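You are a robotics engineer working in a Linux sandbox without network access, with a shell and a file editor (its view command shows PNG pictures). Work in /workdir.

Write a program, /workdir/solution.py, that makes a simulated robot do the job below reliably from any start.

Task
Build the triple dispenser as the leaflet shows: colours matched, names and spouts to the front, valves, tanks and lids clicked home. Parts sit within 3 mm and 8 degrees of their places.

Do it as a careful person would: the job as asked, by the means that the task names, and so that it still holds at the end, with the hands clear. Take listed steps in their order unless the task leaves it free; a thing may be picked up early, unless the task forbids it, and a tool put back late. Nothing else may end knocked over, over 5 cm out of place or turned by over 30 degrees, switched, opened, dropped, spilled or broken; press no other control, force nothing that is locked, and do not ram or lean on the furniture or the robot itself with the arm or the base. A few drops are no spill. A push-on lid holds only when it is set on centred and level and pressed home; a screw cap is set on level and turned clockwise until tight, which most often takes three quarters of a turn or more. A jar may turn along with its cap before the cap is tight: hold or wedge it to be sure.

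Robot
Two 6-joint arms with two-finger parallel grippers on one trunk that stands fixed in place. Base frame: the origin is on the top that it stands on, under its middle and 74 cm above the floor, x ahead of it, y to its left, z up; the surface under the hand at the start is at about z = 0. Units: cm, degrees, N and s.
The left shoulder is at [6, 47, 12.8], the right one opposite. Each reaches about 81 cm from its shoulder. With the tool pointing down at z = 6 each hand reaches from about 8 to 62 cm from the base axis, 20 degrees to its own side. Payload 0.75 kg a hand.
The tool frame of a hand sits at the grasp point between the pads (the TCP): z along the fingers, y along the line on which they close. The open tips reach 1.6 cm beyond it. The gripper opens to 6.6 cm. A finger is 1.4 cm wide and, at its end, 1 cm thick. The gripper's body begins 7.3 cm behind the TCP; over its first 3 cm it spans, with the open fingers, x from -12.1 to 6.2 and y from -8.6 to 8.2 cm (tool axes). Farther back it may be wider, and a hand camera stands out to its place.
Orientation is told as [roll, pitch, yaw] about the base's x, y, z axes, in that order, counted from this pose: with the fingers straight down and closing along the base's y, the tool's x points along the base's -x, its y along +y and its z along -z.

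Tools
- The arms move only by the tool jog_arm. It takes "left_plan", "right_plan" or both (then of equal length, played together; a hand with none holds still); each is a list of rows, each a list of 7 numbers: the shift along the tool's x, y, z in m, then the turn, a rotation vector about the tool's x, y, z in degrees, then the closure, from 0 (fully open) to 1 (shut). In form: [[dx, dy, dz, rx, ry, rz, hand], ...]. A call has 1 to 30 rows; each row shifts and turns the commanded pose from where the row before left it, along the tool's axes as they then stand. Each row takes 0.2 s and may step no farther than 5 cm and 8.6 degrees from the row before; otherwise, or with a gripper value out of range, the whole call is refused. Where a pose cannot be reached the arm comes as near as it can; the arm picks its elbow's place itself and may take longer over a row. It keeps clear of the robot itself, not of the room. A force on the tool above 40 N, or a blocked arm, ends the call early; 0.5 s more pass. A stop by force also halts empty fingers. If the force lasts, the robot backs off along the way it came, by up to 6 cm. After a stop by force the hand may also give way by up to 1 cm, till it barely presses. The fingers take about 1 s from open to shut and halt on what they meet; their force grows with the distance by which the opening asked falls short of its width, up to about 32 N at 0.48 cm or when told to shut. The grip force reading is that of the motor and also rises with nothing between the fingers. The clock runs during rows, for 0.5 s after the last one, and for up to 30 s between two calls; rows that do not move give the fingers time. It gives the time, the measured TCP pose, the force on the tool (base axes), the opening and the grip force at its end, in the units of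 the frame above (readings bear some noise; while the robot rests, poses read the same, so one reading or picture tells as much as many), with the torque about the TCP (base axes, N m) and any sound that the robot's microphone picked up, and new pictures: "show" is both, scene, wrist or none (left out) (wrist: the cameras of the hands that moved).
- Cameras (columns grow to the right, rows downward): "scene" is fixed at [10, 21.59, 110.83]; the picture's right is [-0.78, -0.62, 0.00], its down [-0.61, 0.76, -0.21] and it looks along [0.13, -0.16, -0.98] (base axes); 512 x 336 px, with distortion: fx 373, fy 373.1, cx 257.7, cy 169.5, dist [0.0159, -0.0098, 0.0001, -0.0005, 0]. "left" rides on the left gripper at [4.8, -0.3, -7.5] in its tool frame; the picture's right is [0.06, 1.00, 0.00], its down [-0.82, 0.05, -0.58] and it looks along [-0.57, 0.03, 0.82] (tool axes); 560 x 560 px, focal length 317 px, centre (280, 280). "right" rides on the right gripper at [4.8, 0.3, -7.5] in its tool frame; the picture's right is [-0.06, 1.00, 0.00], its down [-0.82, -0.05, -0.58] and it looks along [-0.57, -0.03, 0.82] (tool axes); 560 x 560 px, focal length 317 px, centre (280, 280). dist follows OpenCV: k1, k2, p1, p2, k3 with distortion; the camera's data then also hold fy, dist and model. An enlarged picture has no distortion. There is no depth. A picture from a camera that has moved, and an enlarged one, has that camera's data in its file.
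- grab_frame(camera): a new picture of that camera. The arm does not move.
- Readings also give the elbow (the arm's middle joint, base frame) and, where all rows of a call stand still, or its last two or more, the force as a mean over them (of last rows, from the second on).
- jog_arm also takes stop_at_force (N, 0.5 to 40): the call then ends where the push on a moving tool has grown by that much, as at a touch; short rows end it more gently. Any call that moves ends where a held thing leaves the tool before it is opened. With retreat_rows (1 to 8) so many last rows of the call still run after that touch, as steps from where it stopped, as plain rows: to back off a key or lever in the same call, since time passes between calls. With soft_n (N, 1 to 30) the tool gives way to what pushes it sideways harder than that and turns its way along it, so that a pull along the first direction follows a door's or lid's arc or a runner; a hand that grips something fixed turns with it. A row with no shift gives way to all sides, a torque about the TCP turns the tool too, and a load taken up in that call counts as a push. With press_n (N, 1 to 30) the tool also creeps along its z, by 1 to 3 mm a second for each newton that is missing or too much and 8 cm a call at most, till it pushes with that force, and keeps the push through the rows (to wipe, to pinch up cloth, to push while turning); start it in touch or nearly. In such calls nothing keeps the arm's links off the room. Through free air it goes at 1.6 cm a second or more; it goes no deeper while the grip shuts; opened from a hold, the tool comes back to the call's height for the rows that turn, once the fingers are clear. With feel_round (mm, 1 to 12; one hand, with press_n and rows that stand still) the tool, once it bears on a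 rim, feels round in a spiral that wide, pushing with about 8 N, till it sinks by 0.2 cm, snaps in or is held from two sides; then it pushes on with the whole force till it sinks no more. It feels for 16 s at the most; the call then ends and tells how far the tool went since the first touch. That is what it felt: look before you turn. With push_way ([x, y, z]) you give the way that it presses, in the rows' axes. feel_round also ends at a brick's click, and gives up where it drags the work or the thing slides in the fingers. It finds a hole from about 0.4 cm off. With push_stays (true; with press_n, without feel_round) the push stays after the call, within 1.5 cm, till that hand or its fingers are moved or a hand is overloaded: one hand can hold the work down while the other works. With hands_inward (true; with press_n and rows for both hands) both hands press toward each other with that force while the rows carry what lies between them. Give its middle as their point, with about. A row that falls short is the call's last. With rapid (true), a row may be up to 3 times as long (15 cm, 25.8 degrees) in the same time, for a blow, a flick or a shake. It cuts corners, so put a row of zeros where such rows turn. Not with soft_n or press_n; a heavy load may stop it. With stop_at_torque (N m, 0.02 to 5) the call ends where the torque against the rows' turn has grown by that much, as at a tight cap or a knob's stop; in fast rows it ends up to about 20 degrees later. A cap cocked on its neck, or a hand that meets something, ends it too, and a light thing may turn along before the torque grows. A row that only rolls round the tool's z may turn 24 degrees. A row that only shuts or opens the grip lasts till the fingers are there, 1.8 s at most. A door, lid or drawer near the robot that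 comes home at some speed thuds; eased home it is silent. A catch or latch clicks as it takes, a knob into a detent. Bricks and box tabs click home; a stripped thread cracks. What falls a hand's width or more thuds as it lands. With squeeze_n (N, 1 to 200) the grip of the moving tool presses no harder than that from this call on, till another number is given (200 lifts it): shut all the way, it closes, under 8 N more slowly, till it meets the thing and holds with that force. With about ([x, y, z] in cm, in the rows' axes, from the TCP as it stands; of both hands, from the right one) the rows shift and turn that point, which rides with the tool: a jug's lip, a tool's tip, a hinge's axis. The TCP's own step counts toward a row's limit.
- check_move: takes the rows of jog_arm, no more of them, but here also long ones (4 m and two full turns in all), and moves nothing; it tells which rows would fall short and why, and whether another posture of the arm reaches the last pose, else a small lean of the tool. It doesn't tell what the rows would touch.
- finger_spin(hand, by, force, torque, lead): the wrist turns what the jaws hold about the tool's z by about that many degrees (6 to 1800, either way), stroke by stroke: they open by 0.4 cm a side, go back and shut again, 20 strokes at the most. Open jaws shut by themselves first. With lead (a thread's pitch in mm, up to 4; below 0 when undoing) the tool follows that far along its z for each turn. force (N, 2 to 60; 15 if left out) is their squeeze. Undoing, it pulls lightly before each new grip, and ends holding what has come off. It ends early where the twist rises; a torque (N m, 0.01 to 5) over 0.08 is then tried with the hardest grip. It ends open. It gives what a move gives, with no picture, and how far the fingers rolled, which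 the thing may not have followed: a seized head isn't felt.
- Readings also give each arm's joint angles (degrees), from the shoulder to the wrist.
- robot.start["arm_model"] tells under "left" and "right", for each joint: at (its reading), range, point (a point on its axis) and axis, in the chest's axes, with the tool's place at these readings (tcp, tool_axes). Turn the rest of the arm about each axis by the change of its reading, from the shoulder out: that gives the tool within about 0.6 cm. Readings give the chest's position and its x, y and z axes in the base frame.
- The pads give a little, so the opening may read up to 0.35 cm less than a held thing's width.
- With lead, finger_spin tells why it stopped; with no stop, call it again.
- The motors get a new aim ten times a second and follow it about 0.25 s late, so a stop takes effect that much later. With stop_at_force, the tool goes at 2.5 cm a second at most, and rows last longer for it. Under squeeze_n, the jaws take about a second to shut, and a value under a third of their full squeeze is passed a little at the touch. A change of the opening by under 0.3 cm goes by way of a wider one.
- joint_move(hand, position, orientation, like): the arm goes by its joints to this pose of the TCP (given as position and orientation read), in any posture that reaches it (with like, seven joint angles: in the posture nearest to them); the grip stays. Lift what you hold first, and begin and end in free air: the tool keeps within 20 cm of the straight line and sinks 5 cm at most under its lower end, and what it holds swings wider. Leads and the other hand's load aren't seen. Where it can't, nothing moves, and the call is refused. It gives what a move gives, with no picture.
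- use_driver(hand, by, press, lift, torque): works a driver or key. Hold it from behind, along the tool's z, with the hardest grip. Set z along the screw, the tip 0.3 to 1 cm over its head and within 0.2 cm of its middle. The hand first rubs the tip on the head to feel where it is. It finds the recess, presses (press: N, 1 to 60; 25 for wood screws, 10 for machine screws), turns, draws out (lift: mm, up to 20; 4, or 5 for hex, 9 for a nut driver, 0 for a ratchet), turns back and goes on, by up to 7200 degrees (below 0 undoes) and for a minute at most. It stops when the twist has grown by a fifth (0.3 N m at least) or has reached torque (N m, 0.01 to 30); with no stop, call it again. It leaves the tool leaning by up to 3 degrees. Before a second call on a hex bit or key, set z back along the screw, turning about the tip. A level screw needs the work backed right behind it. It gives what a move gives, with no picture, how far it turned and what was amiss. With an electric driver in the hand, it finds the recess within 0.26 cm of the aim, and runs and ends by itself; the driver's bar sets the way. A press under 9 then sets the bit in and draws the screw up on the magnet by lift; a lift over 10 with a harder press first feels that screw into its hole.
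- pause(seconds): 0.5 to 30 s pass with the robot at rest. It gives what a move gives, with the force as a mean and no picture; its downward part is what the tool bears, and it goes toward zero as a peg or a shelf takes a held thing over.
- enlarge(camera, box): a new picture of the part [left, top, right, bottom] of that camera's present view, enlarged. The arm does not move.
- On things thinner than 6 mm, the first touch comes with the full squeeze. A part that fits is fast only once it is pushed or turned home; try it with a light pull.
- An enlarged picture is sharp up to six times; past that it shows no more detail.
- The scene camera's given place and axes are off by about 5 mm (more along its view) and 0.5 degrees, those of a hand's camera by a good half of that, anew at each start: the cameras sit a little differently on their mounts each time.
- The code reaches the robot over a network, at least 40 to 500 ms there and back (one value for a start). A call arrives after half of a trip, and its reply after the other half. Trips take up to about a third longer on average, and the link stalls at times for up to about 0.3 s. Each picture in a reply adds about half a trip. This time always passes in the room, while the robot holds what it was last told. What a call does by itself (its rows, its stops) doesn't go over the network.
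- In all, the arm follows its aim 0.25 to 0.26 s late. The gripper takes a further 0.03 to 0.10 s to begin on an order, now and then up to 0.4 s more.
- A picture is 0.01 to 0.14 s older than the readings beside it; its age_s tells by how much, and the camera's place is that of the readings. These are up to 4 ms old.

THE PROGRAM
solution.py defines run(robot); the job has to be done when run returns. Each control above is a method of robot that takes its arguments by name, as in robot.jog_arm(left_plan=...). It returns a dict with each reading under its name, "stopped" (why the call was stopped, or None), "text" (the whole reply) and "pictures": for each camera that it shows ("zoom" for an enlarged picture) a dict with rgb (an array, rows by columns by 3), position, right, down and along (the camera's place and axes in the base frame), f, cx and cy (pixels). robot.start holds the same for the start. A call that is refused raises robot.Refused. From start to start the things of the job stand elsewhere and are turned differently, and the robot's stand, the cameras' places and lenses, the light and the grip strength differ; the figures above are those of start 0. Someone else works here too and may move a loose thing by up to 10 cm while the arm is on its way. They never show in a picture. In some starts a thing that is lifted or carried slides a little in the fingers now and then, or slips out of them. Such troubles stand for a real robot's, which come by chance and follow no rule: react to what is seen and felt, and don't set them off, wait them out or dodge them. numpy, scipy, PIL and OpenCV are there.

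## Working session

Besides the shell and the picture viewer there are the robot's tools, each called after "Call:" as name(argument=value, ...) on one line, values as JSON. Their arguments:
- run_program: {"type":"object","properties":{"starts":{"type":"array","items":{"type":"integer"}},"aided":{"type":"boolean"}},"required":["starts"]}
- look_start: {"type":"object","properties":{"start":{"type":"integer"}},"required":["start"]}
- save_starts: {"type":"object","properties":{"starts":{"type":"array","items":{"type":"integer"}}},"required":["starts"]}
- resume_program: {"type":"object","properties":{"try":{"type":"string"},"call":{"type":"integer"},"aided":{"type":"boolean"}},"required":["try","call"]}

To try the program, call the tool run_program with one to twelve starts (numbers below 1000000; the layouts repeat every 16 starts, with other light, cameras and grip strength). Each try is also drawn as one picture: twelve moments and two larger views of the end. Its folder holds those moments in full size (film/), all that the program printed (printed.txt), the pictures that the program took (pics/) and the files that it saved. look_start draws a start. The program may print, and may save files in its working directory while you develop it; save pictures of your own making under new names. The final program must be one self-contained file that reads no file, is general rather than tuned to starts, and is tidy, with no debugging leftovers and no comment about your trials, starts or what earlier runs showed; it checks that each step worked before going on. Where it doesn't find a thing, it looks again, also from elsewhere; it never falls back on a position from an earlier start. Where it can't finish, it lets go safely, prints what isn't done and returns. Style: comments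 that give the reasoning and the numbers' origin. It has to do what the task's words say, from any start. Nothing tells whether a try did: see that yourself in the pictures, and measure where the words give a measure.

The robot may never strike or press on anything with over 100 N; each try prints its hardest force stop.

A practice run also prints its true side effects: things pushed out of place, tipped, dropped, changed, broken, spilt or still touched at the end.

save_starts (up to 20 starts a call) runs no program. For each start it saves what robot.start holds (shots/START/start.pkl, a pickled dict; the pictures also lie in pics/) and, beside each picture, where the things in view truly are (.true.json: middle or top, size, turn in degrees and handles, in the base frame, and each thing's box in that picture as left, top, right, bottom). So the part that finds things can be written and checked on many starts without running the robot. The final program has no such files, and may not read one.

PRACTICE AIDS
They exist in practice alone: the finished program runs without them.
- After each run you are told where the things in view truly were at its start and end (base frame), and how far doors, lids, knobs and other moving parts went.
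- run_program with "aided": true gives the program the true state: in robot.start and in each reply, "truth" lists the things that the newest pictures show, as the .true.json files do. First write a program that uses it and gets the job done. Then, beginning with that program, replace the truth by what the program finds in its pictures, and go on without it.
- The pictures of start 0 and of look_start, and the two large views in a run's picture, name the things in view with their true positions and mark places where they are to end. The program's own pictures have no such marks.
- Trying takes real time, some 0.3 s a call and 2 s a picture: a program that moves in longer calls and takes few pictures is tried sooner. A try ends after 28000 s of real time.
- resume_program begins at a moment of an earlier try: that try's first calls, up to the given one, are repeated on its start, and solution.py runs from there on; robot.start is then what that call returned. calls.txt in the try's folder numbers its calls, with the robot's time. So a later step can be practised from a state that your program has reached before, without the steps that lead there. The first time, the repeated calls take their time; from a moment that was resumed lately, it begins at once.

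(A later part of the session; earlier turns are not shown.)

```bash
cd /workdir; cat src/60_plan.py src/70_scene.py
```

```text
# ---------------------------------------------------------------------------
# Planning: where a hand fits, how it takes a part, and the way there.
# ---------------------------------------------------------------------------

TIP = 1.6          # the finger tips reach this far beyond the TCP


@functools.cache
def hand_points(opening):
    """Points all over the hand, in the tool's axes; the sizes come from the
    task's description and from pictures of the other hand."""
    def skin(xs, ys, zs, spacing):
        grid = np.stack(np.meshgrid(*[np.linspace(a, b, int(abs(b - a) / spacing) + 2) for a, b in (xs, ys, zs)]), -1)
        keep = np.ones(grid.shape[:3], bool)
        keep[1:-1, 1:-1, 1:-1] = False
        return grid[keep]

    points = [skin(both(2.5), both(8.5), (-10.4, -7.4), 2.2),          # finger rail
              skin((4, 6.3), both(1.2), (-9.7, -7.4), 2),              # camera
              skin((-12.5, -6.5), both(2.7), (-14.5, -9.6), 2.5),      # block opposite the camera
              skin((-4.3, 3.5), both(3.5), (-23, -10.4), 3)]           # wrist
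    for z in np.r_[np.arange(TIP, -2, -0.6), -3, -3.9, -4.7, -5.6, -6.5]:
        half, outer = (np.interp(-z, (-TIP, 1.5, 3, 3.9, 4.7, 7), sizes)
                       for sizes in ((0.7, 1.35, 2.1, 3, 3.1, 2.1), (1, 1.5, 2.1, 2.7, 3, 3)))
        points.append([(x, side * (opening / 2 + y), z) for x in (-half, 0, half) for y in (0.1, outer) for side in (-1, 1)])
    return np.concatenate(points)


class Room:
    """The things that an arm has to keep clear of. `guard` gives the added cost
    of a hand's pose for coming close to the robot itself."""

    FAR = 4.0

    def __init__(self, things, guard):
        self.solids, self.guard = [], guard
        for thing in things:
            for solid in thing.solids:
                corners, normals = apply(thing.pose, solid.corners), solid.planes[:, :3] @ thing.pose[:3, :3].T
                self.solids.append((corners.min(0), corners.max(0), normals, solid.planes[:, 3] - normals @ thing.pose[:3, 3]))
        self.low, self.high = (np.array([solid[k] for solid in self.solids]) for k in (0, 1))

    def distance(self, points, radius=0.0):
        """How near balls round these points come to any thing, up to FAR."""
        least, margin = self.FAR, self.FAR + radius
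        for k in np.flatnonzero(((points.max(0) > self.low - margin) & (points.min(0) < self.high + margin)).all(1)):
            low, high, normals, offsets = self.solids[k]
            near = points[((points > low - margin) & (points < high + margin)).all(1)]
            if len(near):
                least = min(least, (near @ normals.T + offsets).max(1).min() - radius)
        return least

    def clearance(self, q, side, points):
        """The least distance of the arm, with these points on its tool, from
        any thing, and the height of the lowest of the points."""
        _, shoulder, elbow, wrist, _, _, tool = links(q, side)
        points = apply(tool, points)
        limbs = np.r_[np.linspace(shoulder[:3, 3], elbow[:3, 3], 7)[4:], np.linspace(elbow[:3, 3], wrist[:3, 3], 8)]
        return min(self.distance(points), self.distance(limbs, 3.5)), points[:, 2].min()


def posture_cost(q):
    """How awkward a posture is, or infinity outside the range that is used:
    the joints' limits less a margin, with elbow and wrist kept well bent."""
    if q is None or (q < (-120, -90, 27, -110, 20, -169)).any() or (q > (120, 66, 165, 110, 120, 169)).any():
        return np.inf
    return max(0, 48 - q[2]) / 12 + max(0, 40 - q[4]) / 15 + max(0, abs(q[5]) - 150) / 15


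def lifted(pose, height, side):
    """The joints that hold the tool this much higher. Where that is out of
    reach, the hand leans back towards its shoulder just as far as needed."""
    outward = (pose[:3, 3] - SHOULDERS[side]) * (1, 1, 0)
    axis = np.cross(outward, (0, 0, 1)) / norm(outward)
    for lean in range(0, 64, 4):
        q = inverse(frame(pose[:3, 3] + (0, 0, height), rot(axis * lean) @ pose[:3, :3]), side)
        if q is not None and q[2] > 24 and q[4] < 123:
            return q
    return None


# Carried things pass over the tallest loose part (8 cm), wherever it may have been moved.
CRUISE = 9.5


def find_path(room, side, start, goal, points):
    """Joint waypoints from one pose to another: straight up, across, straight
    down. The crossing is at the lowest height that leaves room all round."""
    ends = []
    for pose in (start, goal):
        if inverse(pose, side) is None:
            return None
        needed = min(room.clearance(inverse(pose, side), side, points)[0] - 0.25, 0.6)
        ladder = []
        for height in np.arange(0, 32, 1.5):
            q = lifted(pose, height, side)
            if q is None or (ladder and np.abs(q - ladder[-1][0]).max() > 40):
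                break
            gap, lowest = room.clearance(q, side, points)
            if gap < needed:
                break
            ladder.append((q, lowest))
        ends.append(ladder)
    for level in np.arange(CRUISE, 34, 2.0):
        rungs = [next((k for k, (_, lowest) in enumerate(ladder) if lowest >= level), len(ladder) - 1) for ladder in ends]
        up, down = ([q for q, _ in ladder[:k + 1]] for ladder, k in zip(ends, rungs))
        if up and down:
            across = np.linspace(up[-1], down[-1], int(np.abs(down[-1] - up[-1]) @ (0.5, 0.5, 0.4, 0.2, 0.2, 0.1)) + 2)
            if all(gap > 1.8 and lowest > CRUISE - 1 for gap, lowest in (room.clearance(q, side, points) for q in across)):
                return up[:0:-2][::-1] + down[:0:-2] + down[:1]
    return None


# How each kind of part is taken: its width between the fingers, the opening on
# the way down, how far behind the tips it is pinched and how high the tips are
# on it. The tips stay above the rim or the tank that the part goes into.
Hold = collections.namedtuple("Hold", "width opening depth height")
HOLDS = {"plate": Hold(1.4, 4.2, 0.65, 1.1), "valve": Hold(4.6, 6.6, 1.0, 1.2), "seal": Hold(2.6, 4.8, 0.35, 0.22),
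         "tank": Hold(4.8, 6.6, 1.2, 5.3), "strainer": Hold(4.7, 6.6, 0.45, 2.08), "lid": Hold(5.4, 6.6, 0.8, 0.55)}
# A plate is taken by its faces and a valve by its sides, clear of its push bar.
GRASP_YAWS = {"plate": (90, 270), "valve": (0, 180)}
TILTS = (0, -8, 8, -16, 16, -24, 24, -32, 32, -40, 40)
HOVER = 4.0        # a hand waits this far above a place to look at it

Move = collections.namedtuple("Move", "cost side tilt grasp goal")
NO_MOVE = Move(np.inf, None, None, None, None)


def grasp(kind, yaw, tilt):
    """The tool's pose in the part's axes; the hand tilts about the closing line."""
    hold = HOLDS[kind]
    height = hold.height + hold.depth * np.cos(np.radians(tilt)) + 0.7 * abs(np.sin(np.radians(tilt)))
    return shift(z=height) @ turn(z=yaw) @ turn(y=tilt) @ DOWN @ shift(z=hold.depth - TIP)


def station_cost(room, side, pose, opening, limit=np.inf):
    """The cost of bringing the hand straight down to a pose, or infinity from
    `limit` on. At the very end the tips are meant to come close to things."""
    points, cost, gap = hand_points(opening), 0.0, Room.FAR
    for height in (0, 1.1, HOVER):
        q = inverse(shift(z=height) @ pose, side)
        cost = max(cost, posture_cost(q))
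        if cost + 2.5 * max(0, 1.3 - gap) >= limit:
            return np.inf
        distance, lowest = room.clearance(q, side, points)
        gap = min(gap, distance if height else apply(pose, points[points[:, 2] < -2.5])[:, 2].min() - 0.6)
        if min(gap, distance) < 0.15 or lowest < -0.1:
            return np.inf
    return cost + 2.5 * max(0, 1.3 - gap)


def best_move(room, part, pose, goal, sides=tuple(SHOULDERS)):
    """The best way for one hand to take a part from a pose to a goal. A round
    part may be taken, and set down, with the hand turned any way."""
    opening, best = HOLDS[part.kind].opening, NO_MOVE
    groups = [[yaw] for yaw in GRASP_YAWS[part.kind]] if part.kind in GRASP_YAWS else [range(0, 360, 20)]
    for tilt, side, yaws in itertools.product(TILTS, sides, groups):
        cost = abs(tilt) / 12 + 1.5 * part.failures[side, tilt]
        if cost < best.cost:
            options = [grasp(part.kind, yaw, tilt) for yaw in yaws]
            setting, set_down = best_station(room, side, goal, options, opening, best.cost - cost)
            taking, taken = best_station(room, side, pose, options, opening, best.cost - cost - setting)
            if cost + setting + taking < best.cost:
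                best = Move(cost + setting + taking, side, tilt, taken, goal @ set_down @ inv(taken))
    return best


def best_station(room, side, pose, grasps, opening, limit):
    """The least cost under `limit` of holding a part at a pose, and which of these grasps has it."""
    best = np.inf, None
    for option in sorted(grasps, key=lambda option: turn_cost(pose @ option, side)):
        cost = turn_cost(pose @ option, side)
        if cost < min(limit, best[0]):
            cost += station_cost(room, side, pose @ option, opening, min(limit, best[0]) - cost)
        if cost < min(limit, best[0]):
            cost += room.guard(side, pose @ option)
        if cost < min(limit, best[0]):
            best = cost, option
    return best


def turn_cost(tool, side):
    """Other things being equal, the camera faces the shoulder, so the wrist turns least."""
    outward = (tool[:3, 3] - SHOULDERS[side])[:2]
    return 0.15 * (1 + tool[:2, 0] @ outward / norm(outward))


# Setting a part down on the way, and taking it anew, is worth this much awkwardness.
RELAY = 4.0


def best_relay(room, later, part, goal):
    """The move to a free place on the table from which a part best goes on to its
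    goal, with the cost of both moves. `later` is the room as it will be by then."""
    first, second = best_move(room, part, part.pose, part.pose).side, best_move(later, part, goal, goal).side
    if not (first and second):
        return NO_MOVE

    def bother(place):
        """A rough guess: arms work best 28 to 50 cm from their shoulders, and with room round the part."""
        reaches = [norm(place - SHOULDERS[side][:2]) for side in (first, second)]
        gap = later.distance(np.array([[*place, 0.5], [*place, 5]]), 4.0)
        return sum(max(0, reach - 50, 56 - 2 * reach) / 4 for reach in reaches) + 0.6 * (Room.FAR - gap) + 99 * (gap < 0.8)

    places, best = [], NO_MOVE
    for place in sorted(map(np.array, itertools.product(np.arange(13, 49, 1.5), np.arange(-27, 45, 1.5))), key=bother):
        if len(places) >= (5 if best.side else 15) or bother(place) > 50:
            break
        if all(norm(place - other) > 3.5 for other in places):
            places.append(place)
            x, y = place - SHOULDERS[second][:2]
            for yaw in range(0, 360, 90 if part.kind in GRASP_YAWS else 360):
                pose = shift(*place) @ turn(z=np.degrees(np.arctan2(y, x)) + yaw)
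                onward = best_move(later, part, pose, goal, [second]).cost + RELAY
                move = best_move(room, part, part.pose, pose, [first]) if onward < best.cost else NO_MOVE
                if move.cost + onward < best.cost:
                    best = move._replace(cost=move.cost + onward)
    return best


# ---------------------------------------------------------------------------
# The workbench: what is where, and moving and looking among it.
# ---------------------------------------------------------------------------

STEPS = ("plate", "valve", "seal", "tank", "strainer", "lid")    # the leaflet's steps 2 to 7
PLAIN = {"seal": "black", "strainer": "white"}                   # these fit any column
MIRROR = {"left": 1, "right": -1}


def tool_at(x, y, z, yaw=0.0, tilt=0.0):
    return shift(x, y, z) @ turn(z=yaw) @ turn(y=tilt) @ DOWN


class Bench:
    def __init__(self, robot):
        self.calibration = Calibration()
        self.sounds = []        # each "snap" of a catch that takes and "pop" of one that lets go
        self.arms = {side: Arm(robot, side, self.calibration, self.sounds) for side in SHOULDERS}
        self.eyes = {side: Eye(arm) for side, arm in self.arms.items()}
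        self.surroundings = [Thing("robot", None, np.eye(4), robot_solids())]
        self.columns = {}       # colour -> y in the dispenser's axes
        self.fitted = []        # parts on the dispenser, in its axes
        self.sightings = []     # all that ever looked like a part on the table
        self.loose = []         # those of them that are believed, the surest first
        self.held = None        # the part in a hand, in the tool's axes
        self.parked = set()
        self.guarded = {}

    def dispenser(self, parts, base=True):
        """The base with these fitted parts, as a list of one thing or none."""
        solids = base_solids(self.columns) if base and self.columns else []
        solids += [Solid(apply(part.pose, s.corners), s.colour, s.hole) for part in parts for s in part.solids]
        return [Thing("dispenser", None, self.calibration.base(), solids)] if solids else []

    def fixed(self):
        return self.surroundings + self.dispenser(self.fitted)

    def things(self, but=None):
        return self.fixed() + [part for part in self.loose if part is not but]

    def room(self, but=None, more=()):
        return Room(self.things(but) + list(more), self.guard)

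    def guard(self, side, pose):
        """Within 21 cm of an arm's foot the robot is asked whether the hand may go
        there, and best with 0.7 cm to spare, since the aim runs ahead of the hand."""
        towards = (SHOULDERS[side] - pose[:3, 3]) * (1, 1, 0)
        if norm(towards) > 21:
            return 0.0
        key = side, np.round(pose, 1).tobytes()
        if key not in self.guarded:
            self.guarded[key] = next((cost for spare, cost in ((0.7, 0.0), (0, 3.0))
                                      if self.arms[side].may_go(shift(*spare * towards / norm(towards)) @ pose)), np.inf)
        return self.guarded[key]

    def travel(self, side, goal):
        """Brings a hand to a pose by a clear way, with the other hand out of it."""
        for other in set(SHOULDERS) - {side} - self.parked:
            self.park(other)
        self.parked.discard(side)
        self.cross(side, goal)

    def park(self, side):
        self.cross(side, tool_at(27, 47 * MIRROR[side], 23))
        self.parked.add(side)

    def cross(self, side, goal):
        arm = self.arms[side]
        points = hand_points(round(arm.opening, 1))
        if self.held:
            points = np.r_[points, apply(self.held.pose, self.held.corners[::3])]
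        path = find_path(self.room(), side, arm.pose(), goal, points)
        if path is None:
            raise Trouble("there is no clear way")
        arm.follow([q - self.calibration.offsets(side) for q in path])

    def look_at(self, point, distance, sides, yaws=range(0, 360, 30), tilts=(0, -15, -30), dislike=lambda camera: 0.0):
        """Takes a picture with a point in the part of it that the fingers leave
        free, from the nearest vantage that suits. Gives the eye, or None."""
        room, best = self.room(), (np.inf, None, None)
        for side, yaw, tilt in itertools.product(sides, yaws, tilts):
            arm = self.arms[side]
            ray = self.eyes[side].view.rays(np.array([280.0, 115.0]))
            pose = tool_at(0, 0, 0, yaw, tilt)
            pose[:3, 3] = point - apply(pose @ arm.mount(), ray / norm(ray) * distance)
            q = inverse(pose, side)
            cost = posture_cost(q) + dislike(pose @ arm.mount())
            if cost < best[0]:
                cost += np.abs(q - arm.q).max() / 150 + (side in self.parked)
                gap, lowest = room.clearance(q, side, hand_points(6.6))
                if cost < best[0] and gap > 2 and lowest > 4:
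                    best = cost, side, pose
        _, side, pose = best
        if side:
            self.travel(side, pose)
            self.eyes[side].look()
        return self.eyes.get(side)

    def calibrate(self, eye, least=80, view=None):
        """Fits the dispenser in the eye's picture, and so learns where the hand
        truly is. Parts that have play in their places only hide other things."""
        fast = [part for part in self.fitted if SEATS[part.kind].clicks]
        slack = self.dispenser([part for part in self.fitted if part not in fast], base=False)
        others = eye.scene(self.loose + slack) + eye.fingers() + eye.carried(self.held)
        expect = eye.expectation(np.eye(4), True)
        fit = eye.fit(self.dispenser(fast)[0].solids, expect, MODEL_ERROR, others, view)
        good = fit.support > 0.55 and fit.hits >= least
        if good:
            self.calibration.update(expect, fit, MODEL_ERROR)
        return good

    def find_dispenser(self):
        for side, x, y in (("left", 26, 11), ("left", 32, 2), ("left", 32, 24), ("right", 28, -12), ("left", 20, 18)):
            self.travel(side, tool_at(x, y, 26))
            eye = self.eyes[side]
            eye.look()
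            score, pose, order = eye.find_dispenser()
            if score > 1.7:
                self.calibration.state[Calibration.BASE] = *pose[:3, 3], heading(pose)
                self.columns = dict(zip(order, (PITCH, 0.0, -PITCH)))
                if self.calibrate(eye, 200):
                    return eye
                self.columns = {}
        raise Trouble("the dispenser's base is not to be seen")

    def find_leaflet(self, eye):
        """It stands behind the dispenser and is about as tall as the hands are high."""
        poses = self.calibration.base() @ np.array([
            shift(x, y) @ turn(z=yaw) for yaw in range(-12, 13, 2) for x in np.arange(8, 32, 0.5) for y in range(-16, 17)])
        scores = eye.leaflet_scores(poses)
        middle = apply(self.calibration.base(), (20, 0, 0))
        for distance in (40, 46):
            eye = self.look_at(middle, distance, [eye.arm.side], yaws=(-30, 0, 30), tilts=(-30, -40),
                               dislike=lambda camera: abs(camera[1, 3] - middle[1]) / 5) or eye
            scores += eye.leaflet_scores(poses)
            if scores.max() > 12:
                self.surroundings.append(Thing("leaflet", None, poses[scores.argmax()], leaflet_solids()))
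                return

    def calibrate_arm(self, side):
        """Three views with the wrist turned differently tell the joints' offsets apart."""
        middle, good = apply(self.calibration.base(), (-4, 0, 2)), 0
        for yaw, distance in ((20, 28), (80, 24), (-40, 23), (50, 30), (-10, 26), (110, 28)):
            yaws = [-MIRROR[side] * (yaw + change) for change in (0, 15, 30)]
            eye = good < 3 and self.look_at(middle, distance, [side], yaws)
            good += bool(eye and self.calibrate(eye))
        if not good:
            raise Trouble(f"the {side} camera does not make out the base")

    def survey(self, side):
        """Looks over one side of the table in overlapping strips."""
        eye, middle = self.eyes[side], self.calibration.state[1] + 11 * MIRROR[side]
        outer = 40 * MIRROR[side]
        for x, y, z, tilt in ((18, middle, 28, 0), (29, middle, 28, 0), (36, middle, 25, -16),
                              (42, outer, 27, -12), (32, outer, 30, 0), (20, outer * 0.85, 30, 0)):
            options = (tool_at(x, y + MIRROR[side] * more, z, 0, tilt) for more in range(0, 30, 3))
            pose = next((pose for pose in options if posture_cost(inverse(pose, side)) < 1.6), None)
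            if pose is not None:
                self.travel(side, pose)
                eye.look()
                self.notice(eye)

    def notice(self, eye):
        """Adds the parts in the eye's picture to the sightings."""
        for seen in eye.spot(self.fixed()):
            part = next((part for part in self.sightings
                         if str(part) == str(seen) and norm(part.middle() - seen.middle()) < 2), None)
            if part is None:
                self.sightings.append(seen)
                part = seen
            else:
                if seen.evidence > min(part.evidence, 25):
                    part.shift_to(seen.pose)
                part.evidence = max(part.evidence, seen.evidence + 0.3 * min(part.evidence, seen.evidence))
            if not part.front_known and seen.evidence > 15:
                eye.read_front(part, self.things(but=part))
        self.believe()

    def believe(self):
        """Keeps the surest sighting in each place. Stray patches of colour reach an
        evidence of about 14, so faint ones count only for parts that are still missing."""
        self.loose = []
        for part in sorted(self.sightings, key=lambda part: -part.evidence):
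            wanted = (3 if part.kind in PLAIN else 1) - sum(str(other) == str(part) for other in self.fitted)
            missing = wanted > sum(str(other) == str(part) for other in self.loose)
            apart = all(norm((part.middle() - other.middle())[:2]) > 2.5 for other in self.loose)
            if apart and (missing or (wanted and part.evidence > 20)):
                self.loose.append(part)

    def forget(self, part):
        """Drops a part from the table, with all else that was seen in its place."""
        self.sightings = [other for other in self.sightings
                          if other is not part and (other in self.loose or norm((other.middle() - part.middle())[:2]) > 2.5)]
        self.believe()
```

```bash
cd /workdir; cat src/80_job.py
```

```text
# ---------------------------------------------------------------------------
# The hands' work: taking a part, setting it down, and fitting it.
# ---------------------------------------------------------------------------

# Where each kind of part ends: its x and z in the dispenser's axes, the heights
# over that at which it meets the rim or the stub that guides it and at which it
# is let go, whether it clicks home, and whether it needs an enlarged picture.
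# The parts high on a column are let go early: 2 N sideways up there would
# already lever the valve out of its catch.
Seat = collections.namedtuple("Seat", "x z entry release clicks fine")
SEATS = {"plate": Seat(SLOT_X, FLOOR, SLOT_RIM, 0.08, False, True),
         "valve": Seat(0, DECK, SOCKET_RIM, 0.15, True, True),
         "seal": Seat(0, DECK + 3.6, 1.6, 0.12, False, True),
         "tank": Seat(0, DECK + 3.6, 0.75, 0.25, True, False),
         "strainer": Seat(0, DECK + 9.8, 1.8, 0.55, False, False),
         "lid": Seat(0, DECK + 10.8, 2.0, 0.5, True, False)}
APPROACH = 3.3     # the careful descent begins this far above the entry
# Play and chamfer catch a part that is up to 0.17 cm off. After two misses, the aim goes round the place by this much.
DETOURS = ((0, 0), (0, 0), (0.14, 0), (-0.14, 0), (0, 0.14), (0, -0.14))


def pinch(kind):
    """The place between the pads where a part is held, in the tool's axes."""
    return shift(z=TIP - HOLDS[kind].depth)


class Hands(Bench):
    def seat(self, kind, column):
        return shift(SEATS[kind].x, self.columns[column], SEATS[kind].z)

    def measure(self, eye, part, doubt):
        """Fits a loose part again in the eye's picture. As it stands on the table, this also tells the hand's height."""
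        part.pose[2, 3] = 0
        expect, own = eye.expectation(part.pose, False), spread(doubt, doubt, 0.05, 0.3, 0.3, 8 * doubt)
        fit = eye.fit(part.solids, expect, own, eye.scene(self.things(but=part)) + eye.fingers())
        if fit.support < 0.55 or fit.hits < 15:
            self.forget(part)
            raise Trouble(f"the {part} is not where it was")
        self.calibration.update(expect, fit, own + MODEL_ERROR * 4)
        part.shift_to(eye.arm.camera() @ fit.pose)

    def pick(self, part, move):
        side, hold = move.side, HOLDS[part.kind]
        arm, eye = self.arms[side], self.eyes[side]
        arm.closure = 1 - hold.opening / 6.6
        high = lifted(part.pose @ move.grasp, max(CRUISE + 0.5 - hold.height, HOVER + 2), side)
        self.travel(side, shift(z=HOVER) @ part.pose @ move.grasp if high is None else forward(high, side))
        # Someone may have moved the part, or put another beside it.
        eye.look()
        self.notice(eye)
        self.measure(eye, part, 0.7)
        goal = part.pose @ move.grasp
        if station_cost(self.room(but=part), side, goal, hold.opening) + self.guard(side, goal) == np.inf:
            raise Trouble(f"there is no room for the hand at the {part}")
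        arm.line(shift(z=HOVER) @ part.pose @ move.grasp)
        eye.look()
        self.measure(eye, part, 0.25)
        goal, point = part.pose @ move.grasp, pinch(part.kind)[:3, 3]
        arm.approach(goal, point, 0.6)
        arm.lower(goal, point, 0.05, 0.6, 0.6)
        if arm.height(goal, point) > 0.45:
            raise Trouble(f"the fingers met something over the {part}")
        arm.grip(0)
        if abs(arm.opening - hold.width) > 0.5:
            raise Trouble(f"the fingers did not close on the {part}")
        self.forget(part)
        # The pads centre and align the part; along them it stays as it stood.
        miss = untwist(inv(arm.pose() @ pinch(part.kind)) @ goal @ pinch(part.kind)) * (1, 0, 1, 0, 1, 0)
        part.pose = pinch(part.kind) @ twist(miss) @ inv(move.grasp @ pinch(part.kind))
        self.held, part.cov = part, np.zeros((6, 6))
        arm.line(shift(z=HOVER) @ arm.pose())
        eye.look()
        self.measure_held(eye, doubt=4)

    def measure_held(self, eye, view=None, doubt=1):
        """Fits the part in the hand, starting from where it last was. If it is
        not there, it has slid along the pads or pivoted on them, and is sought."""
        part, view, mount = self.held, view or eye.view, eye.arm.mount()
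        others = eye.scene(self.things()) + eye.fingers()
        carry = adjoint(inv(part.pose) @ pinch(part.kind))

        def attempt(slip, doubt):
            cov = part.cov + carry @ spread(*np.multiply((0.04, 0.012, 0.035, 0.13, 0.4, 0.17), doubt)) @ carry.T
            pose = pinch(part.kind) @ twist(slip) @ inv(pinch(part.kind)) @ part.pose
            return Fit(view, part.solids, inv(mount) @ pose, cov, others, reaches=(12, 8, 5, 3, 3))

        fit = attempt(np.zeros(6), doubt)
        if fit.support < 0.6:
            slips = itertools.product((-0.6, 0, 0.6), (0,), (0, 0.6), (0,), (-14, -7, 0, 7, 14), (0,))
            sought = max((attempt(np.array(slip), 6) for slip in slips), key=lambda fit: fit.hits * fit.support)
            fit = sought if sought.support > 0.7 and sought.hits > fit.hits else fit
        if fit.support > 0.4:
            part.pose, part.cov = mount @ fit.pose, fit.cov

    def sight(self, eye, enlarged=False):
        """Measures the dispenser and the held part in one picture, so that the camera's own errors cancel."""
        view = eye.zoom(apply(eye.arm.pose(), self.held.pose[:3, 3]), 4.2) if enlarged else eye.look()
        self.calibrate(eye, 40, view)
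        self.measure_held(eye, view)

    def let_go(self, side):
        arm = self.arms[side]
        arm.grip(HOLDS[self.held.kind].opening)
        self.held = None
        arm.line(forward(lifted(arm.pose(), HOVER, side), side))

    def set_down(self, side, place):
        """Stands the held part on the table."""
        arm, part = self.arms[side], self.held
        self.travel(side, shift(z=APPROACH) @ place @ inv(part.pose))
        self.eyes[side].look()
        self.measure_held(self.eyes[side])
        goal, foot = place @ inv(part.pose), part.pose[:3, 3]
        arm.approach(goal, foot, 0.9)
        arm.lower(goal, foot, -0.7, 0.35, 0.3)
        if arm.height(goal, foot) > 0.7:
            raise Trouble(f"something stands where the {part} was to be set down")
        standing = arm.pose() @ part.pose
        part.pose = shift(*standing[:2, 3]) @ turn(z=heading(standing))
        self.sightings.append(part)
        self.believe()
        self.let_go(side)

    def insert(self, side, column, place):
        """Brings the held part to its place, given in the dispenser's axes."""
        arm, eye, part = self.arms[side], self.eyes[side], self.held
        seat = SEATS[part.kind]

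        def aim(detour=(0, 0)):
            """The tool's pose that seats the part, and the part's foot on the tool."""
            tool = self.calibration.base() @ place @ inv(part.pose)
            return shift(*apply(turn(z=heading(tool)), (*detour, 0))) @ tool, part.pose[:3, 3]

        def height():
            return arm.height(*aim())

        def start_over():
            arm.line(shift(z=seat.entry + APPROACH + 1.3 - height()) @ arm.pose())
            arm.line(shift(z=seat.entry + APPROACH) @ aim()[0])

        def descend(detour):
            """Gives whether the part has gone in. One that misses stands at its entry."""
            arm.approach(*aim(detour), seat.entry + 1)
            self.sight(eye, seat.fine)
            # Once the part is guided, steering would only lean on the column.
            free = arm.lower(*aim(detour), seat.entry - 0.1, 0.37, 0.6) and arm.lower(*aim(), seat.release, 0.4)
            stuck = height()
            # On a chamfer it takes about 10 N to slide the part, and the wrist with it, into line.
            if not free and stuck > seat.release + 0.2 and arm.press(aim()[1], lambda: height() < stuck - 0.15, 12):
                arm.lower(*aim(), seat.release, 0.4)
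            return height() < max(seat.release + 0.2, seat.entry - 0.8)

        self.travel(side, shift(z=seat.entry + APPROACH) @ aim()[0])
        for detour in DETOURS:
            self.sight(eye)
            if posture_cost(inverse(aim()[0], side)) == np.inf:
                raise Trouble(f"the {part} has turned too far in the fingers")
            error = arm.error(*aim())
            if norm(error[:2]) > 0.45 or norm(error[3:]) > 2:
                start_over()
                self.sight(eye)
            owed = self.clicks_owed() + seat.clicks
            if descend(detour):
                part.pose, part.column, foot = place, column, part.pose[:3, 3]
                self.fitted.append(part)
                if part.kind == "valve":
                    arm.press(foot, lambda: self.clicks_owed() < owed, 14)
                part.clicked = self.clicks_owed() < owed
                return self.let_go(side)
            start_over()
        raise Trouble(f"the {part} does not go in")

    def clicks_owed(self):
        """How many of the catches that ought to hold by now have not been heard to."""
        return sum(SEATS[part.kind].clicks for part in self.fitted) - self.sounds.count("snap") + self.sounds.count("pop")

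    def reach_over(self, part, options, opening, height):
        """Brings a hand this high over a fitted part and looks. `options` lists, for each
        tilt, poses of the tool in the part's axes; gives the arm, the tilt and the pose chosen."""
        pose, room, best = self.calibration.base() @ part.pose, self.room(), (np.inf, None, None, None)
        for tilt, side in itertools.product(options, SHOULDERS):
            extra = abs(tilt) / 12 + 3 * (side in self.parked)
            cost, option = best_station(room, side, shift(z=0.6) @ pose, options[tilt], opening, best[0] - extra)
            if cost + extra < best[0]:
                best = cost + extra, side, tilt, option
        _, side, tilt, option = best
        if not side:
            raise Trouble(f"no hand reaches the {part}")
        self.arms[side].closure = 1 - opening / 6.6
        self.travel(side, shift(z=height) @ pose @ option)
        self.eyes[side].look()
        self.calibrate(self.eyes[side], 40)
        return self.arms[side], tilt, option

    def press_top(self, part, done):
        """Presses with the finger tips on a tank's rim or the middle of a lid. Unlike
        a grip, they do not hold the part off the middle as its catch draws it home."""
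        top, opening = part.corners[:, 2].max(), {"tank": 3.8, "lid": 0.0}[part.kind]

        def edge(tilt):
            return np.array([-0.7 * np.sign(tilt), 0, TIP])

        options = {tilt: [shift(z=top) @ turn(z=yaw) @ turn(y=tilt) @ DOWN @ shift(*-edge(tilt)) for yaw in range(0, 360, 20)]
                   for tilt in TILTS}
        arm, tilt, option = self.reach_over(part, options, opening, APPROACH + 0.3)
        goal = self.calibration.base() @ part.pose @ option
        arm.approach(goal, edge(tilt), 1.3)
        arm.lower(goal, edge(tilt), 0.28, 0.37, 0.3)
        arm.press(edge(tilt), done, 9)
        arm.line(forward(lifted(arm.pose(), HOVER, arm.side), arm.side))

    def press_below(self, part, done):
        """Takes hold of a valve or a tank in the column and pushes it down; a catch takes
        only if its own part is pushed. The hand leans in from the front, clear of the lid,
        and holds a valve 1.3 cm before its middle, clear of the tank."""
        point, ahead = pinch(part.kind)[:3, 3], -1.3 if part.kind == "valve" else 0.0
        options = {tilt: [shift(ahead, 0, 2.2) @ turn(y=tilt) @ DOWN @ shift(*-point)] for tilt in (-32, -40, -48, -56)}
        top = max(other.pose[2, 3] + other.corners[:, 2].max() for other in self.fitted if other.column == part.column)
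        clear = max(top - part.pose[2, 3] + 0.5, APPROACH)
        arm, _, option = self.reach_over(part, options, 6.6, clear)

        def goal():
            return self.calibration.base() @ part.pose @ option

        arm.line(shift(z=APPROACH) @ goal())
        self.eyes[arm.side].look()
        self.calibrate(self.eyes[arm.side], 40)
        arm.approach(goal(), point, 0.9)
        arm.lower(goal(), point, 0.1, 0.4, 0.6)
        arm.grip(0)
        if abs(arm.opening - HOLDS[part.kind].width) < 0.5:
            arm.press(point, done, 12)
        arm.grip(6.6)
        arm.line(shift(z=clear) @ goal())
```

```bash
cd /workdir; cat src/90_build.py src/99_run.py dev/full.py build.py ed.py
```

```text
# ---------------------------------------------------------------------------
# The job.
# ---------------------------------------------------------------------------

class Job(Hands):
    def __init__(self, robot):
        super().__init__(robot)
        self.last_place = None      # where the part last handled came from, or fell
        self.excused = 0            # clicks that have been sought in vain

    def look_round(self):
        self.find_leaflet(self.find_dispenser())
        for side in SHOULDERS:
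            self.calibrate_arm(side)
            self.survey(side)

    def open_columns(self, kind):
        return [column for column in self.columns
                if not any(part.kind == kind and part.column == column for part in self.fitted)]

    def candidates(self, kind, column):
        """The loose parts that may go to this place."""
        parts = [part for part in self.loose if part.kind == kind and part.colour == PLAIN.get(kind, column)]
        return parts[:len(self.open_columns(kind)) if kind in PLAIN else 1]

    def search(self, kind):
        """Looks for missing parts: round where one was last, and then over the whole table."""
        def found():
            columns = self.open_columns(kind)
            parts = {part for column in columns for part in self.candidates(kind, column)}
            return sum(part.evidence > 15 for part in parts) >= len(columns)

        for yaws in ((-30, 0, 30), (150, 180, 210), (60, 90, 120), (240, 270, 300)):
            if not found() and self.last_place is not None:
                eye = self.look_at(self.last_place, 30, SHOULDERS, yaws)
                if eye:
                    self.notice(eye)
        for side in sorted(SHOULDERS, key=lambda side: side in self.parked):
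            if not found():
                self.survey(side)

    def find_front(self, part):
        """A plate's name shows only from the side, a valve's spout also from above."""
        tried = []

        def dislike(camera):
            way = camera[:3, 3] - part.middle()
            way /= norm(way)
            shallow = 20 * max(0, 0.55 - abs(way @ part.pose[:3, 0])) if part.kind == "plate" else 0
            return shallow + 5 * any(angle_between(way, other) < 20 for other in tried)

        while not part.front_known:
            eye = len(tried) < 4 and self.look_at(part.middle(), 21, SHOULDERS, tilts=(0, -20, 20, -35, 35), dislike=dislike)
            if not eye:
                raise Trouble(f"the front of the {part} is not to be seen")
            tried.append(eye.arm.camera()[:3, 3] - part.middle())
            self.notice(eye)
            if not part.front_known:
                self.measure(eye, part, 0.7)
                eye.read_front(part, self.things(but=part))

    def choose(self, kind):
        """The part and column to do next, with the direct move and a rough cost of going by the table instead."""
        columns, options = self.open_columns(kind), {}
        for column in columns:
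            goal = self.calibration.base() @ self.seat(kind, column)
            for part in self.candidates(kind, column):
                self.find_front(part)
                room = self.room(but=part)
                move = best_move(room, part, part.pose, goal)
                relay = np.inf
                if move.cost > RELAY and (part.relays < 2 or not move.side):
                    relay = RELAY + sum(best_move(room, part, pose, pose).cost for pose in (part.pose, goal)) / 2
                options[part, column] = min(move.cost, relay + 1, 99), move, relay
        if not options:
            raise Trouble(f"no {kind} is to be seen")
        parts = list(dict.fromkeys(part for part, _ in options))
        pairs = min(([pair for pair in zip(parts, order) if pair in options] for order in itertools.permutations(columns)),
                    key=lambda pairs: sum(options[pair][0] - 1000 for pair in pairs))
        # Keeping to one hand saves parking it.
        pair = min(pairs, key=lambda pair: options[pair][0] + 3 * (options[pair][1].side in self.parked))
        return *pair, *options[pair][1:]

    def carry(self, part, move, column=None):
        """Makes a move: into a column, or else to a place on the table."""
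        self.last_place = part.middle()
        place = inv(self.calibration.base()) @ move.goal
        try:
            self.pick(part, move)
            if column:
                self.insert(move.side, column, self.seat(part.kind, column) @ turn(z=heading(place)))
            else:
                part.relays += 1
                self.set_down(move.side, move.goal)
        except Trouble:
            part.failures[move.side, move.tilt] += part in self.loose or part is self.held
            self.recover(move.side)
            raise

    def recover(self, side):
        """Frees a hand after a trouble: a part that it still holds is stood on the table."""
        arm = self.arms[side]
        if self.held:
            arm.send(arm.still(3))
            if abs(arm.opening - HOLDS[self.held.kind].width) < 0.6:
                return self.put_aside(side)
            self.last_place, self.held = arm.pose()[:3, 3] * (1, 1, 0), None
        arm.grip(6.6)
        if arm.pose()[2, 3] < CRUISE:
            arm.line(forward(lifted(arm.pose(), HOVER + 2, side), side))

    def put_aside(self, side):
        """Stands the held part on a free spot near where it came from. If that
        fails three times, it is lowered until it bears on whatever is below."""
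        arm, part, room = self.arms[side], self.held, self.room()
        spots = (shift(*self.last_place[:2]) @ turn(z=bearing) @ shift(x=distance) @ turn(z=yaw)
                 for distance in range(0, 25, 4) for bearing in range(0, 360, 45 if distance else 360) for yaw in range(0, 360, 45))
        tried = []
        for spot in spots:
            tool = spot @ inv(part.pose)
            if (len(tried) < 3 and all(norm(spot[:2, 3] - other) > 3 for other in tried)
                    and room.distance(apply(spot, part.corners)) > 0.8
                    and station_cost(room, side, tool, HOLDS[part.kind].opening, 4) + self.guard(side, tool) < 4):
                tried.append(spot[:2, 3])
                try:
                    return self.set_down(side, spot)
                except Trouble as trouble:
                    print(f"Trying another spot: {trouble}.")
        foot = part.pose[:3, 3]
        arm.lower(shift(z=-apply(arm.pose(), foot)[2]) @ arm.pose(), foot, -0.5, 1.2)
        self.let_go(side)

    def advance(self, kind):
        """Makes one move towards having all three parts of a kind in place."""
        self.search(kind)
        part, column, move, relay_cost = self.choose(kind)
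        if relay_cost < move.cost:
            room = self.room(but=part)
            relay = best_relay(room, room, part, self.calibration.base() @ self.seat(kind, column))
            if relay.cost < move.cost:
                return self.carry(part, relay)
        if not move.side:
            raise Trouble(f"no hand can bring the {part} to its place")
        self.carry(part, move, column)
        self.secure(column)

    def secure(self, column):
        """Presses parts home until no click is owed. A sound does not tell which catch made
        it, so the likeliest go first: a part not yet heard, then this column from its foot up."""
        pressed = set()
        for _ in range(14):
            suspects = [part for part in self.fitted if SEATS[part.kind].clicks and part not in pressed]
            if self.clicks_owed() <= self.excused or not suspects:
                break
            part = min(suspects, key=lambda part: (part.column != column, part.clicked, STEPS.index(part.kind)))
            stack, start = [other for other in self.fitted if other.column == part.column], len(self.sounds)

            def done():
                return self.clicks_owed() <= self.excused or self.sounds[start:][-2:] == ["snap", "pop"]

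            try:
                (self.press_top if part is stack[-1] and part.kind != "valve" else self.press_below)(part, done)
            except Trouble as trouble:
                print(f"Going on: {trouble}.")
                for side in set(SHOULDERS) - self.parked:
                    self.recover(side)
            heard = self.sounds[start:]
            part.clicked |= "snap" in heard
            if "pop" in heard:
                pressed -= set(stack[:stack.index(part)])
            if heard[-1:] != ["pop"]:
                pressed.add(part)
        self.excused = self.clicks_owed()

    def clear_the_way(self):
        """Strainers and lids close to the base are harder to reach once the tanks stand; those are moved first."""
        towers = self.dispenser([Thing(kind, column, self.seat(kind, column))
                                 for kind in ("tank", "lid") for column in self.columns], base=False)
        for part in [part for part in self.loose if part.kind in ("strainer", "lid")]:
            room, later = self.room(but=part), self.room(but=part, more=towers)
            if best_move(later, part, part.pose, part.pose).cost > best_move(room, part, part.pose, part.pose).cost + RELAY:
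                column = part.colour if part.kind == "lid" else min(self.columns, key=lambda column: abs(self.columns[column]))
                # The goal is taken a little high, clear of the towers, which only stand for what is to come.
                goal = self.calibration.base() @ shift(z=3) @ self.seat("lid", column)
                move = best_relay(room, later, part, goal)
                if move.side:
                    self.carry(part, move)

    def persist(self, action, done, tries):
        """Repeats an action until it is done, or has met with so many troubles."""
        while not done():
            try:
                action()
            except Trouble as trouble:
                tries -= 1
                if not tries or self.held:
                    raise
                print(f"Trying again: {trouble}.")

    def build(self):
        self.look_round()
        for kind in STEPS:
            if kind == "tank":
                try:
                    self.clear_the_way()
                except Trouble as trouble:
                    print(f"Going on: {trouble}.")
            self.persist(lambda: self.advance(kind), lambda: not self.open_columns(kind), 8)
        self.excused = 0
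        self.secure(None)

    def finish(self):
        """Lets go, takes both hands away and tells what is not done."""
        for side in set(SHOULDERS) - self.parked:
            try:
                self.recover(side)
                self.park(side)
            except Trouble as trouble:
                print(f"The {side} hand stays where it is: {trouble}.")
        undone = [f"{column} {kind}" for kind in STEPS for column in self.open_columns(kind)]
        if self.clicks_owed() > 0:
            undone.append(f"{self.clicks_owed()} of the catches")
        print("Not done: " + ", ".join(undone) + "." if undone or not self.columns else "The dispenser is built.")


def run(robot):
    job = Job(robot)
    try:
        job.build()
    except (Trouble, robot.Refused) as trouble:
        print(f"Giving up: {trouble}.")
    job.finish()


# ---- development logging ----
import time, traceback
np.set_printoptions(precision=2, suppress=True, linewidth=190, floatmode='fixed')
DETAIL=open('detail.txt','w')
def log(*a): print(*a,file=DETAIL,flush=True)
class S: clock=0; n=0; ctx=None; quiet=0; calls=0; reply={}; truth=[]; note=[]
def bgr(view): return np.clip(view.image[:,:,::-1]*160,0,255).astype(np.uint8).copy()
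def overlay(view,fit):
    im=bgr(view)
    for s in fit.solids:
        Q=apply(fit.pose,s.corners)
        if Q[:,2].min()>.3 and s.colour: cv2.polylines(im,[(cv2.convexHull(view.pixels(Q).astype(np.float32))*16).astype(np.int32)],True,(0,0,255),1,cv2.LINE_AA,4)
    for t,ok in zip(fit.targets,fit.on_edge): cv2.circle(im,tuple(int(round(a)) for a in t),1,(0,255,255) if ok else (255,0,255),-1)
    return im
def wrapm(cls,name):
    def deco(f):
        old=getattr(cls,name); setattr(cls,name,lambda self,*a,**k: f(old,self,*a,**k))
    return deco
FITS=[]
@wrapm(Fit,'__init__')
def _(old,self,*a,**k): old(self,*a,**k); FITS.append(self); del FITS[:-40]
def show(tag,f):
    S.n+=1; cv2.imwrite('o%03d.jpg'%S.n,overlay(f.view,f),[1,80]); log('      fit',S.n,tag,'c%d'%S.calls,f.seen,'%.2f'%f.support,f.change,np.sqrt(np.diag(f.cov))[:3])
class Proxy:
    def __init__(s,r): s.r=r; s.start=r.start; s.Refused=r.Refused
    def __getattr__(s,n):
        def call(**k):
            r=getattr(s.r,n)(**k); S.calls+=1; S.truth=r.get('truth') or S.truth
            if 'clock' in r: S.clock=r['clock']; S.reply=r
            if r.get('heard'): log('   HEARD',r['heard'],'c%d'%S.calls); S.note.append(r['heard'])
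            if n=='jog_arm' and (r['stopped'] or 'out of reach' in r['text']): log('   TEXT c%d'%S.calls,r['stopped'],re.findall('out of reach.*',r['text']))
            return r
        return call
@wrapm(Arm,'approach')
def _(old,self,goal,point,*a):
    S.ctx=goal,point; log('  approach',a,'from',-self.error(goal,point)); old(self,goal,point,*a)
@wrapm(Arm,'lower')
def _(old,self,goal,point,*a):
    S.ctx=goal,point; log('  lower',np.round(a,2),'from',-self.error(goal,point),'drag %.1f'%self.drag); r=old(self,goal,point,*a)
    if not r: log('  blocked')
    return r
@wrapm(Arm,'nudge')
def _(old,self,step):
    old(self,step); F=S.reply.get(self.side+'_mean force') or [0]
    log('    c%d'%(S.calls),-self.error(*S.ctx),'F',np.round(F,1),'step',step[:5])
@wrapm(Arm,'press')
def _(old,self,p,d,most):
    log('  press',most); r=old(self,p,d,most); log('  pressed',r)
    if 'stuck' in d.__code__.co_freevars: S.note.append('wedge%d'%r)
    return r
@wrapm(Bench,'calibrate')
def _(old,self,*a): r=old(self,*a); show('base %s'%r,FITS[-1]); return r
@wrapm(Hands,'measure')
def _(old,self,eye,part,d):
    try: old(self,eye,part,d)
    finally: show('table',FITS[-1])
@wrapm(Hands,'measure_held')
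def _(old,self,eye,*a,**k):
    p=self.held.pose; del FITS[:]; old(self,eye,*a,**k); show('held',FITS[0])
    if len(FITS)>1: show('sought',max(FITS[1:],key=lambda f:f.hits*f.support)); S.note.append('sought')
    log('      held moved',untwist(inv(pinch(self.held.kind))@self.held.pose@inv(p)@pinch(self.held.kind)),'w',eye.arm.opening)
@wrapm(Hands,'sight')
def _(old,self,eye,*a):
    if not a: S.note.append('try')
    old(self,eye,*a)
@wrapm(Job,'look_round')
def _(old,self):
    old(self); print('base',self.calibration.state[:4],'n',len(self.loose),'least',round(self.loose[-1].evidence),'fronts?',sum(not p.front_known for p in self.loose),'t',S.clock)
    log('leaflet',[t.pose[:2,3] for t in self.surroundings[1:]])
    for p in self.sightings: log(p,p.pose[:3,3],round(heading(p.pose)),round(p.evidence),p.front_known,p in self.loose)
@wrapm(Hands,'press_top')
def _(old,self,part,d): log(' = press_top',part,'c%d'%S.calls); S.note.append('TOP'+part.kind[0]); old(self,part,d)
@wrapm(Hands,'press_below')
def _(old,self,part,d): log(' = press_below',part,'c%d'%S.calls); S.note.append('PINCH'+part.kind[0]); old(self,part,d)
@wrapm(Hands,'reach_over')
def _(old,self,*a): r=old(self,*a); log('  over',r[0].side,r[1],r[0].q); return r
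@wrapm(Job,'secure')
def _(old,self,column):
    S.note=[]; old(self,column)
    if S.note: S.lines[-1]+=' | '+' '.join(S.note)+(' OWED' if self.excused else ''); log('SECURED',S.lines[-1])
S.lines=[]
@wrapm(Job,'carry')
def _(old,self,part,move,column=None):
    S.note=[]; t0=S.clock; log('\n==',part,part.pose[:2,3],move.side,'tilt',move.tilt,'cost %.1f'%move.cost,'->',column or move.goal[:2,3],'t%.0f c%d'%(S.clock,S.calls),inverse(move.goal@move.grasp,move.side))
    try: old(self,part,move,column)
    except Trouble as e: log('TROUBLE',e,S.note); S.lines.append('%s %s%d TROUBLE c%d %s'%(part,move.side[0],move.tilt,S.calls,' '.join(S.note))); raise
    n=S.note.count('try')
    line='%s %s%d%s %s'%((part.colour[0]+'.' if part.kind not in PLAIN else '')+part.kind[:3],move.side[0],move.tilt,' x%d'%n if n>1 else '' if column else ' relay',' '.join(n for n in S.note if n!='try'))
    S.lines.append(line.strip()); log('DONE',line)
def run(robot):
    job=Job(Proxy(robot))
    try:
        try: job.build()
        except (Trouble, robot.Refused) as trouble: print(f"Giving up: {trouble}.")
        job.finish()
    except Exception as e:
        log(traceback.format_exc()); print('CRASH',repr(e)[:200])
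    print('; '.join(S.lines)); print('owed',job.clicks_owed(),'cpu %.0f'%time.process_time())
import glob,sys
# usage: build.py [dev script] : src/*.py (without 9x files when a dev script is given) -> solution.py
files=sorted(glob.glob('/workdir/src/*.py'))
if len(sys.argv)>1: files=[f for f in files if not f.split('/')[-1].startswith('99')]+sys.argv[1:]
open('/workdir/solution.py','w').write(''.join(open(f).read() for f in files))
compile(open('/workdir/solution.py').read(),'solution.py','exec')
def sub(f,a,b):
    f='/workdir/'+f; s=open(f).read(); assert s.count(a)==1,(f,s.count(a),a); open(f,'w').write(s.replace(a,b))
def between(f,a,b,new):
    f='/workdir/'+f; s=open(f).read(); assert s.count(a)==1,(f,s.count(a),a); i=s.index(a); j=s.index(b,i) if b else len(s); open(f,'w').write(s[:i]+new+s[j:])
```

```bash
cd /workdir; ls runs | tail -12; for s in 1 2 9; do echo "=== $s"; cat runs/032_start$s/printed.txt | cut -c1-400 | head -20; grep -n "TEXT" runs/032_start$s/detail.txt | head -4 | cut -c1-400; done
```

```text
028_start5
029_start5
030_start5
031_start5
032_start0
032_start1
032_start12
032_start2
032_start3
032_start4
032_start5
032_start9
=== 1
base [31.37  4.91 -0.00 -0.03] n 18 least 12 fronts? 2 t 83.3
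Trying again: the blue plate is not where it was.
Trying again: the right arm ended early: out of reach, approached as far as the arm can: row 19 (row 19: joint 6 at its end (1 is at the shoulder); short by 0.4 cm and 7.0 degrees).
Trying again: there is no clear way.
Trying again: there is no clear way.
Trying again: there is no clear way.
Trying again: there is no clear way.
Trying again: there is no clear way.
Giving up: there is no clear way.
The right hand stays where it is: the right arm ended early: out of reach, approached as far as the arm can: row 1 (row 1: joint 6 at its end (1 is at the shoulder); short by 2.4 cm and 5.0 degrees).
Not done: blue plate, blue valve, green valve, orange valve, blue seal, green seal, orange seal, blue tank, green tank, orange tank, blue strainer, green strainer, orange strainer, blue lid, green lid, orange lid.
g.pla r0 x2; o.pla r0 wedge1; blue plate r-16 TROUBLE c148 
owed 0 cpu 78
112:   TEXT c153 None ['out of reach, approached as far as the arm can: row 19 (row 19: joint 6 at its end (1 is at the shoulder); short by 0.4 cm and 7.0 degrees)']
113:   TEXT c155 None ['out of reach, approached as far as the arm can: row 1 (row 1: joint 6 at its end (1 is at the shoulder); short by 2.4 cm and 5.0 degrees)']
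=== 2
base [31.74 15.24 -0.07  0.36] n 18 least 8 fronts? 1 t 87.8
Trying again: the orange plate does not go in.
Trying again: the green plate is not where it was.
Trying again: the green plate does not go in.
Trying again: the left arm ended early: out of reach, approached as far as the arm can: row 14 (row 14: joint 6 at its end (1 is at the shoulder); short by 0.1 cm and 3.0 degrees).
Trying again: the left arm ended early: out of reach, approached as far as the arm can: row 1 (row 1: joint 6 at its end (1 is at the shoulder); short by 0.4 cm and 7.0 degrees).
Trying again: the left arm ended early: out of reach, approached as far as the arm can: row 1 (row 1: joint 6 at its end (1 is at the shoulder); short by 0.4 cm and 7.0 degrees).
Trying again: the left arm ended early: out of reach, approached as far as the arm can: row 1 (row 1: joint 6 at its end (1 is at the shoulder); short by 0.4 cm and 7.0 degrees).
Trying again: the left arm ended early: out of reach, approached as far as the arm can: row 1 (row 1: joint 6 at its end (1 is at the shoulder); short by 0.4 cm and 7.0 degrees).
Trying again: the left arm ended early: out of reach, approached as far as the arm can: row 1 (row 1: joint 6 at its end (1 is at the shoulder); short by 0.4 cm and 7.0 degrees).
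Trying again: the left arm ended early: out of reach, approached as far as the arm can: row 1 (row 1: joint 6 at its end (1 is at the shoulder); short by 0.4 cm and 7.0 degrees).
Giving up: the left arm ended early: out of reach, approached as far as the arm can: row 1 (row 1: joint 6 at its end (1 is at the shoulder); short by 0.5 cm and 7.0 degrees).
The left hand stays where it is: the left arm ended early: out of reach, approached as far as the arm can: row 1 (row 1: joint 6 at its end (1 is at the shoulder); short by 0.2 cm and 7.0 degrees).
Not done: blue seal, green seal, orange seal, blue tank, green tank, orange tank, blue strainer, green strainer, orange strainer, blue lid, green lid, orange lid.
orange plate l0 TROUBLE c167 try wedge0 try wedge0 try wedge0 try wedge1 try wedge0 try wedge0; o.pla l-8; green plate l0 TROUBLE c199 ; b.pla l16; green plate l16 TROUBLE c360 try wedge0 try wedge0 try wedge0 try wedge0 try wedge0 try wedge1; g.pla l24; b.val l0 snap; o.val l0 snap; g.val l0 snap
owed 0 cpu 99
585:   TEXT c480 None ['out of reach, approached as far as the arm can: row 14 (row 14: joint 6 at its end (1 is at the shoulder); short by 0.1 cm and 3.0 degrees)']
586:   TEXT c481 None ['out of reach, approached as far as the arm can: row 1 (row 1: joint 6 at its end (1 is at the shoulder); short by 0.4 cm and 7.0 degrees)']
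587:   TEXT c482 None ['out of reach, approached as far as the arm can: row 1 (row 1: joint 6 at its end (1 is at the shoulder); short by 0.4 cm and 7.0 degrees)']
588:   TEXT c483 None ['out of reach, approached as far as the arm can: row 1 (row 1: joint 6 at its end (1 is at the shoulder); short by 0.4 cm and 7.0 degrees)']
=== 9
base [31.65 15.06 -0.11  0.00] n 18 least 16 fronts? 0 t 98.5
Trying again: the left arm ended early: out of reach, approached as far as the arm can: row 7 (row 7: joint 6 at its end (1 is at the shoulder); short by 0.1 cm and 8.0 degrees).
Trying again: the left arm ended early: out of reach, approached as far as the arm can: row 1 (row 1: joint 6 at its end (1 is at the shoulder); short by 0.7 cm and 7.0 degrees).
Trying again: the left arm ended early: out of reach, approached as far as the arm can: row 1 (row 1: joint 6 at its end (1 is at the shoulder); short by 0.7 cm and 7.0 degrees).
Trying again: the left arm ended early: out of reach, approached as far as the arm can: row 1 (row 1: joint 6 at its end (1 is at the shoulder); short by 0.6 cm and 6.0 degrees).
Trying again: the left arm ended early: out of reach, approached as far as the arm can: row 1 (row 1: joint 6 at its end (1 is at the shoulder); short by 0.1 cm and 7.0 degrees).
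Trying again: the left arm ended early: out of reach, approached as far as the arm can: row 1 (row 1: joint 6 at its end (1 is at the shoulder); short by 0.2 cm and 7.0 degrees).
Trying again: the left arm ended early: out of reach, approached as far as the arm can: row 1 (row 1: joint 6 at its end (1 is at the shoulder); short by 0.6 cm and 7.0 degrees).
Giving up: the left arm ended early: out of reach, approached as far as the arm can: row 1 (row 1: joint 6 at its end (1 is at the shoulder); short by 0.7 cm and 7.0 degrees).
The left hand stays where it is: the left arm ended early: out of reach, approached as far as the arm can: row 1 (row 1: joint 6 at its end (1 is at the shoulder); short by 0.4 cm and 7.0 degrees).
Not done: blue valve, green valve, blue seal, green seal, orange seal, blue tank, green tank, orange tank, blue strainer, green strainer, orange strainer, blue lid, green lid, orange lid.
o.pla r0; g.pla l0; b.pla r0 relay; b.pla l0; o.val l0 snap; blue valve l0 TROUBLE c202 ; green valve l0 TROUBLE c205 ; green valve l8 TROUBLE c209 ; green valve l-8 TROUBLE c211 ; blue valve l8 TROUBLE c214 ; blue valve l-8 TROUBLE c216 ; green valve l16 TROUBLE c218 ; green valve l0 TROUBLE c220 
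owed 0 cpu 67
196:   TEXT c201 None ['out of reach, approached as far as the arm can: row 7 (row 7: joint 6 at its end (1 is at the shoulder); short by 0.1 cm and 8.0 degrees)']
200:   TEXT c204 None ['out of reach, approached as far as the arm can: row 1 (row 1: joint 6 at its end (1 is at the shoulder); short by 0.7 cm and 7.0 degrees)']
204:   TEXT c208 None ['out of reach, approached as far as the arm can: row 1 (row 1: joint 6 at its end (1 is at the shoulder); short by 0.7 cm and 7.0 degrees)']
208:   TEXT c210 None ['out of reach, approached as far as the arm can: row 1 (row 1: joint 6 at its end (1 is at the shoulder); short by 0.6 cm and 6.0 degrees)']
```

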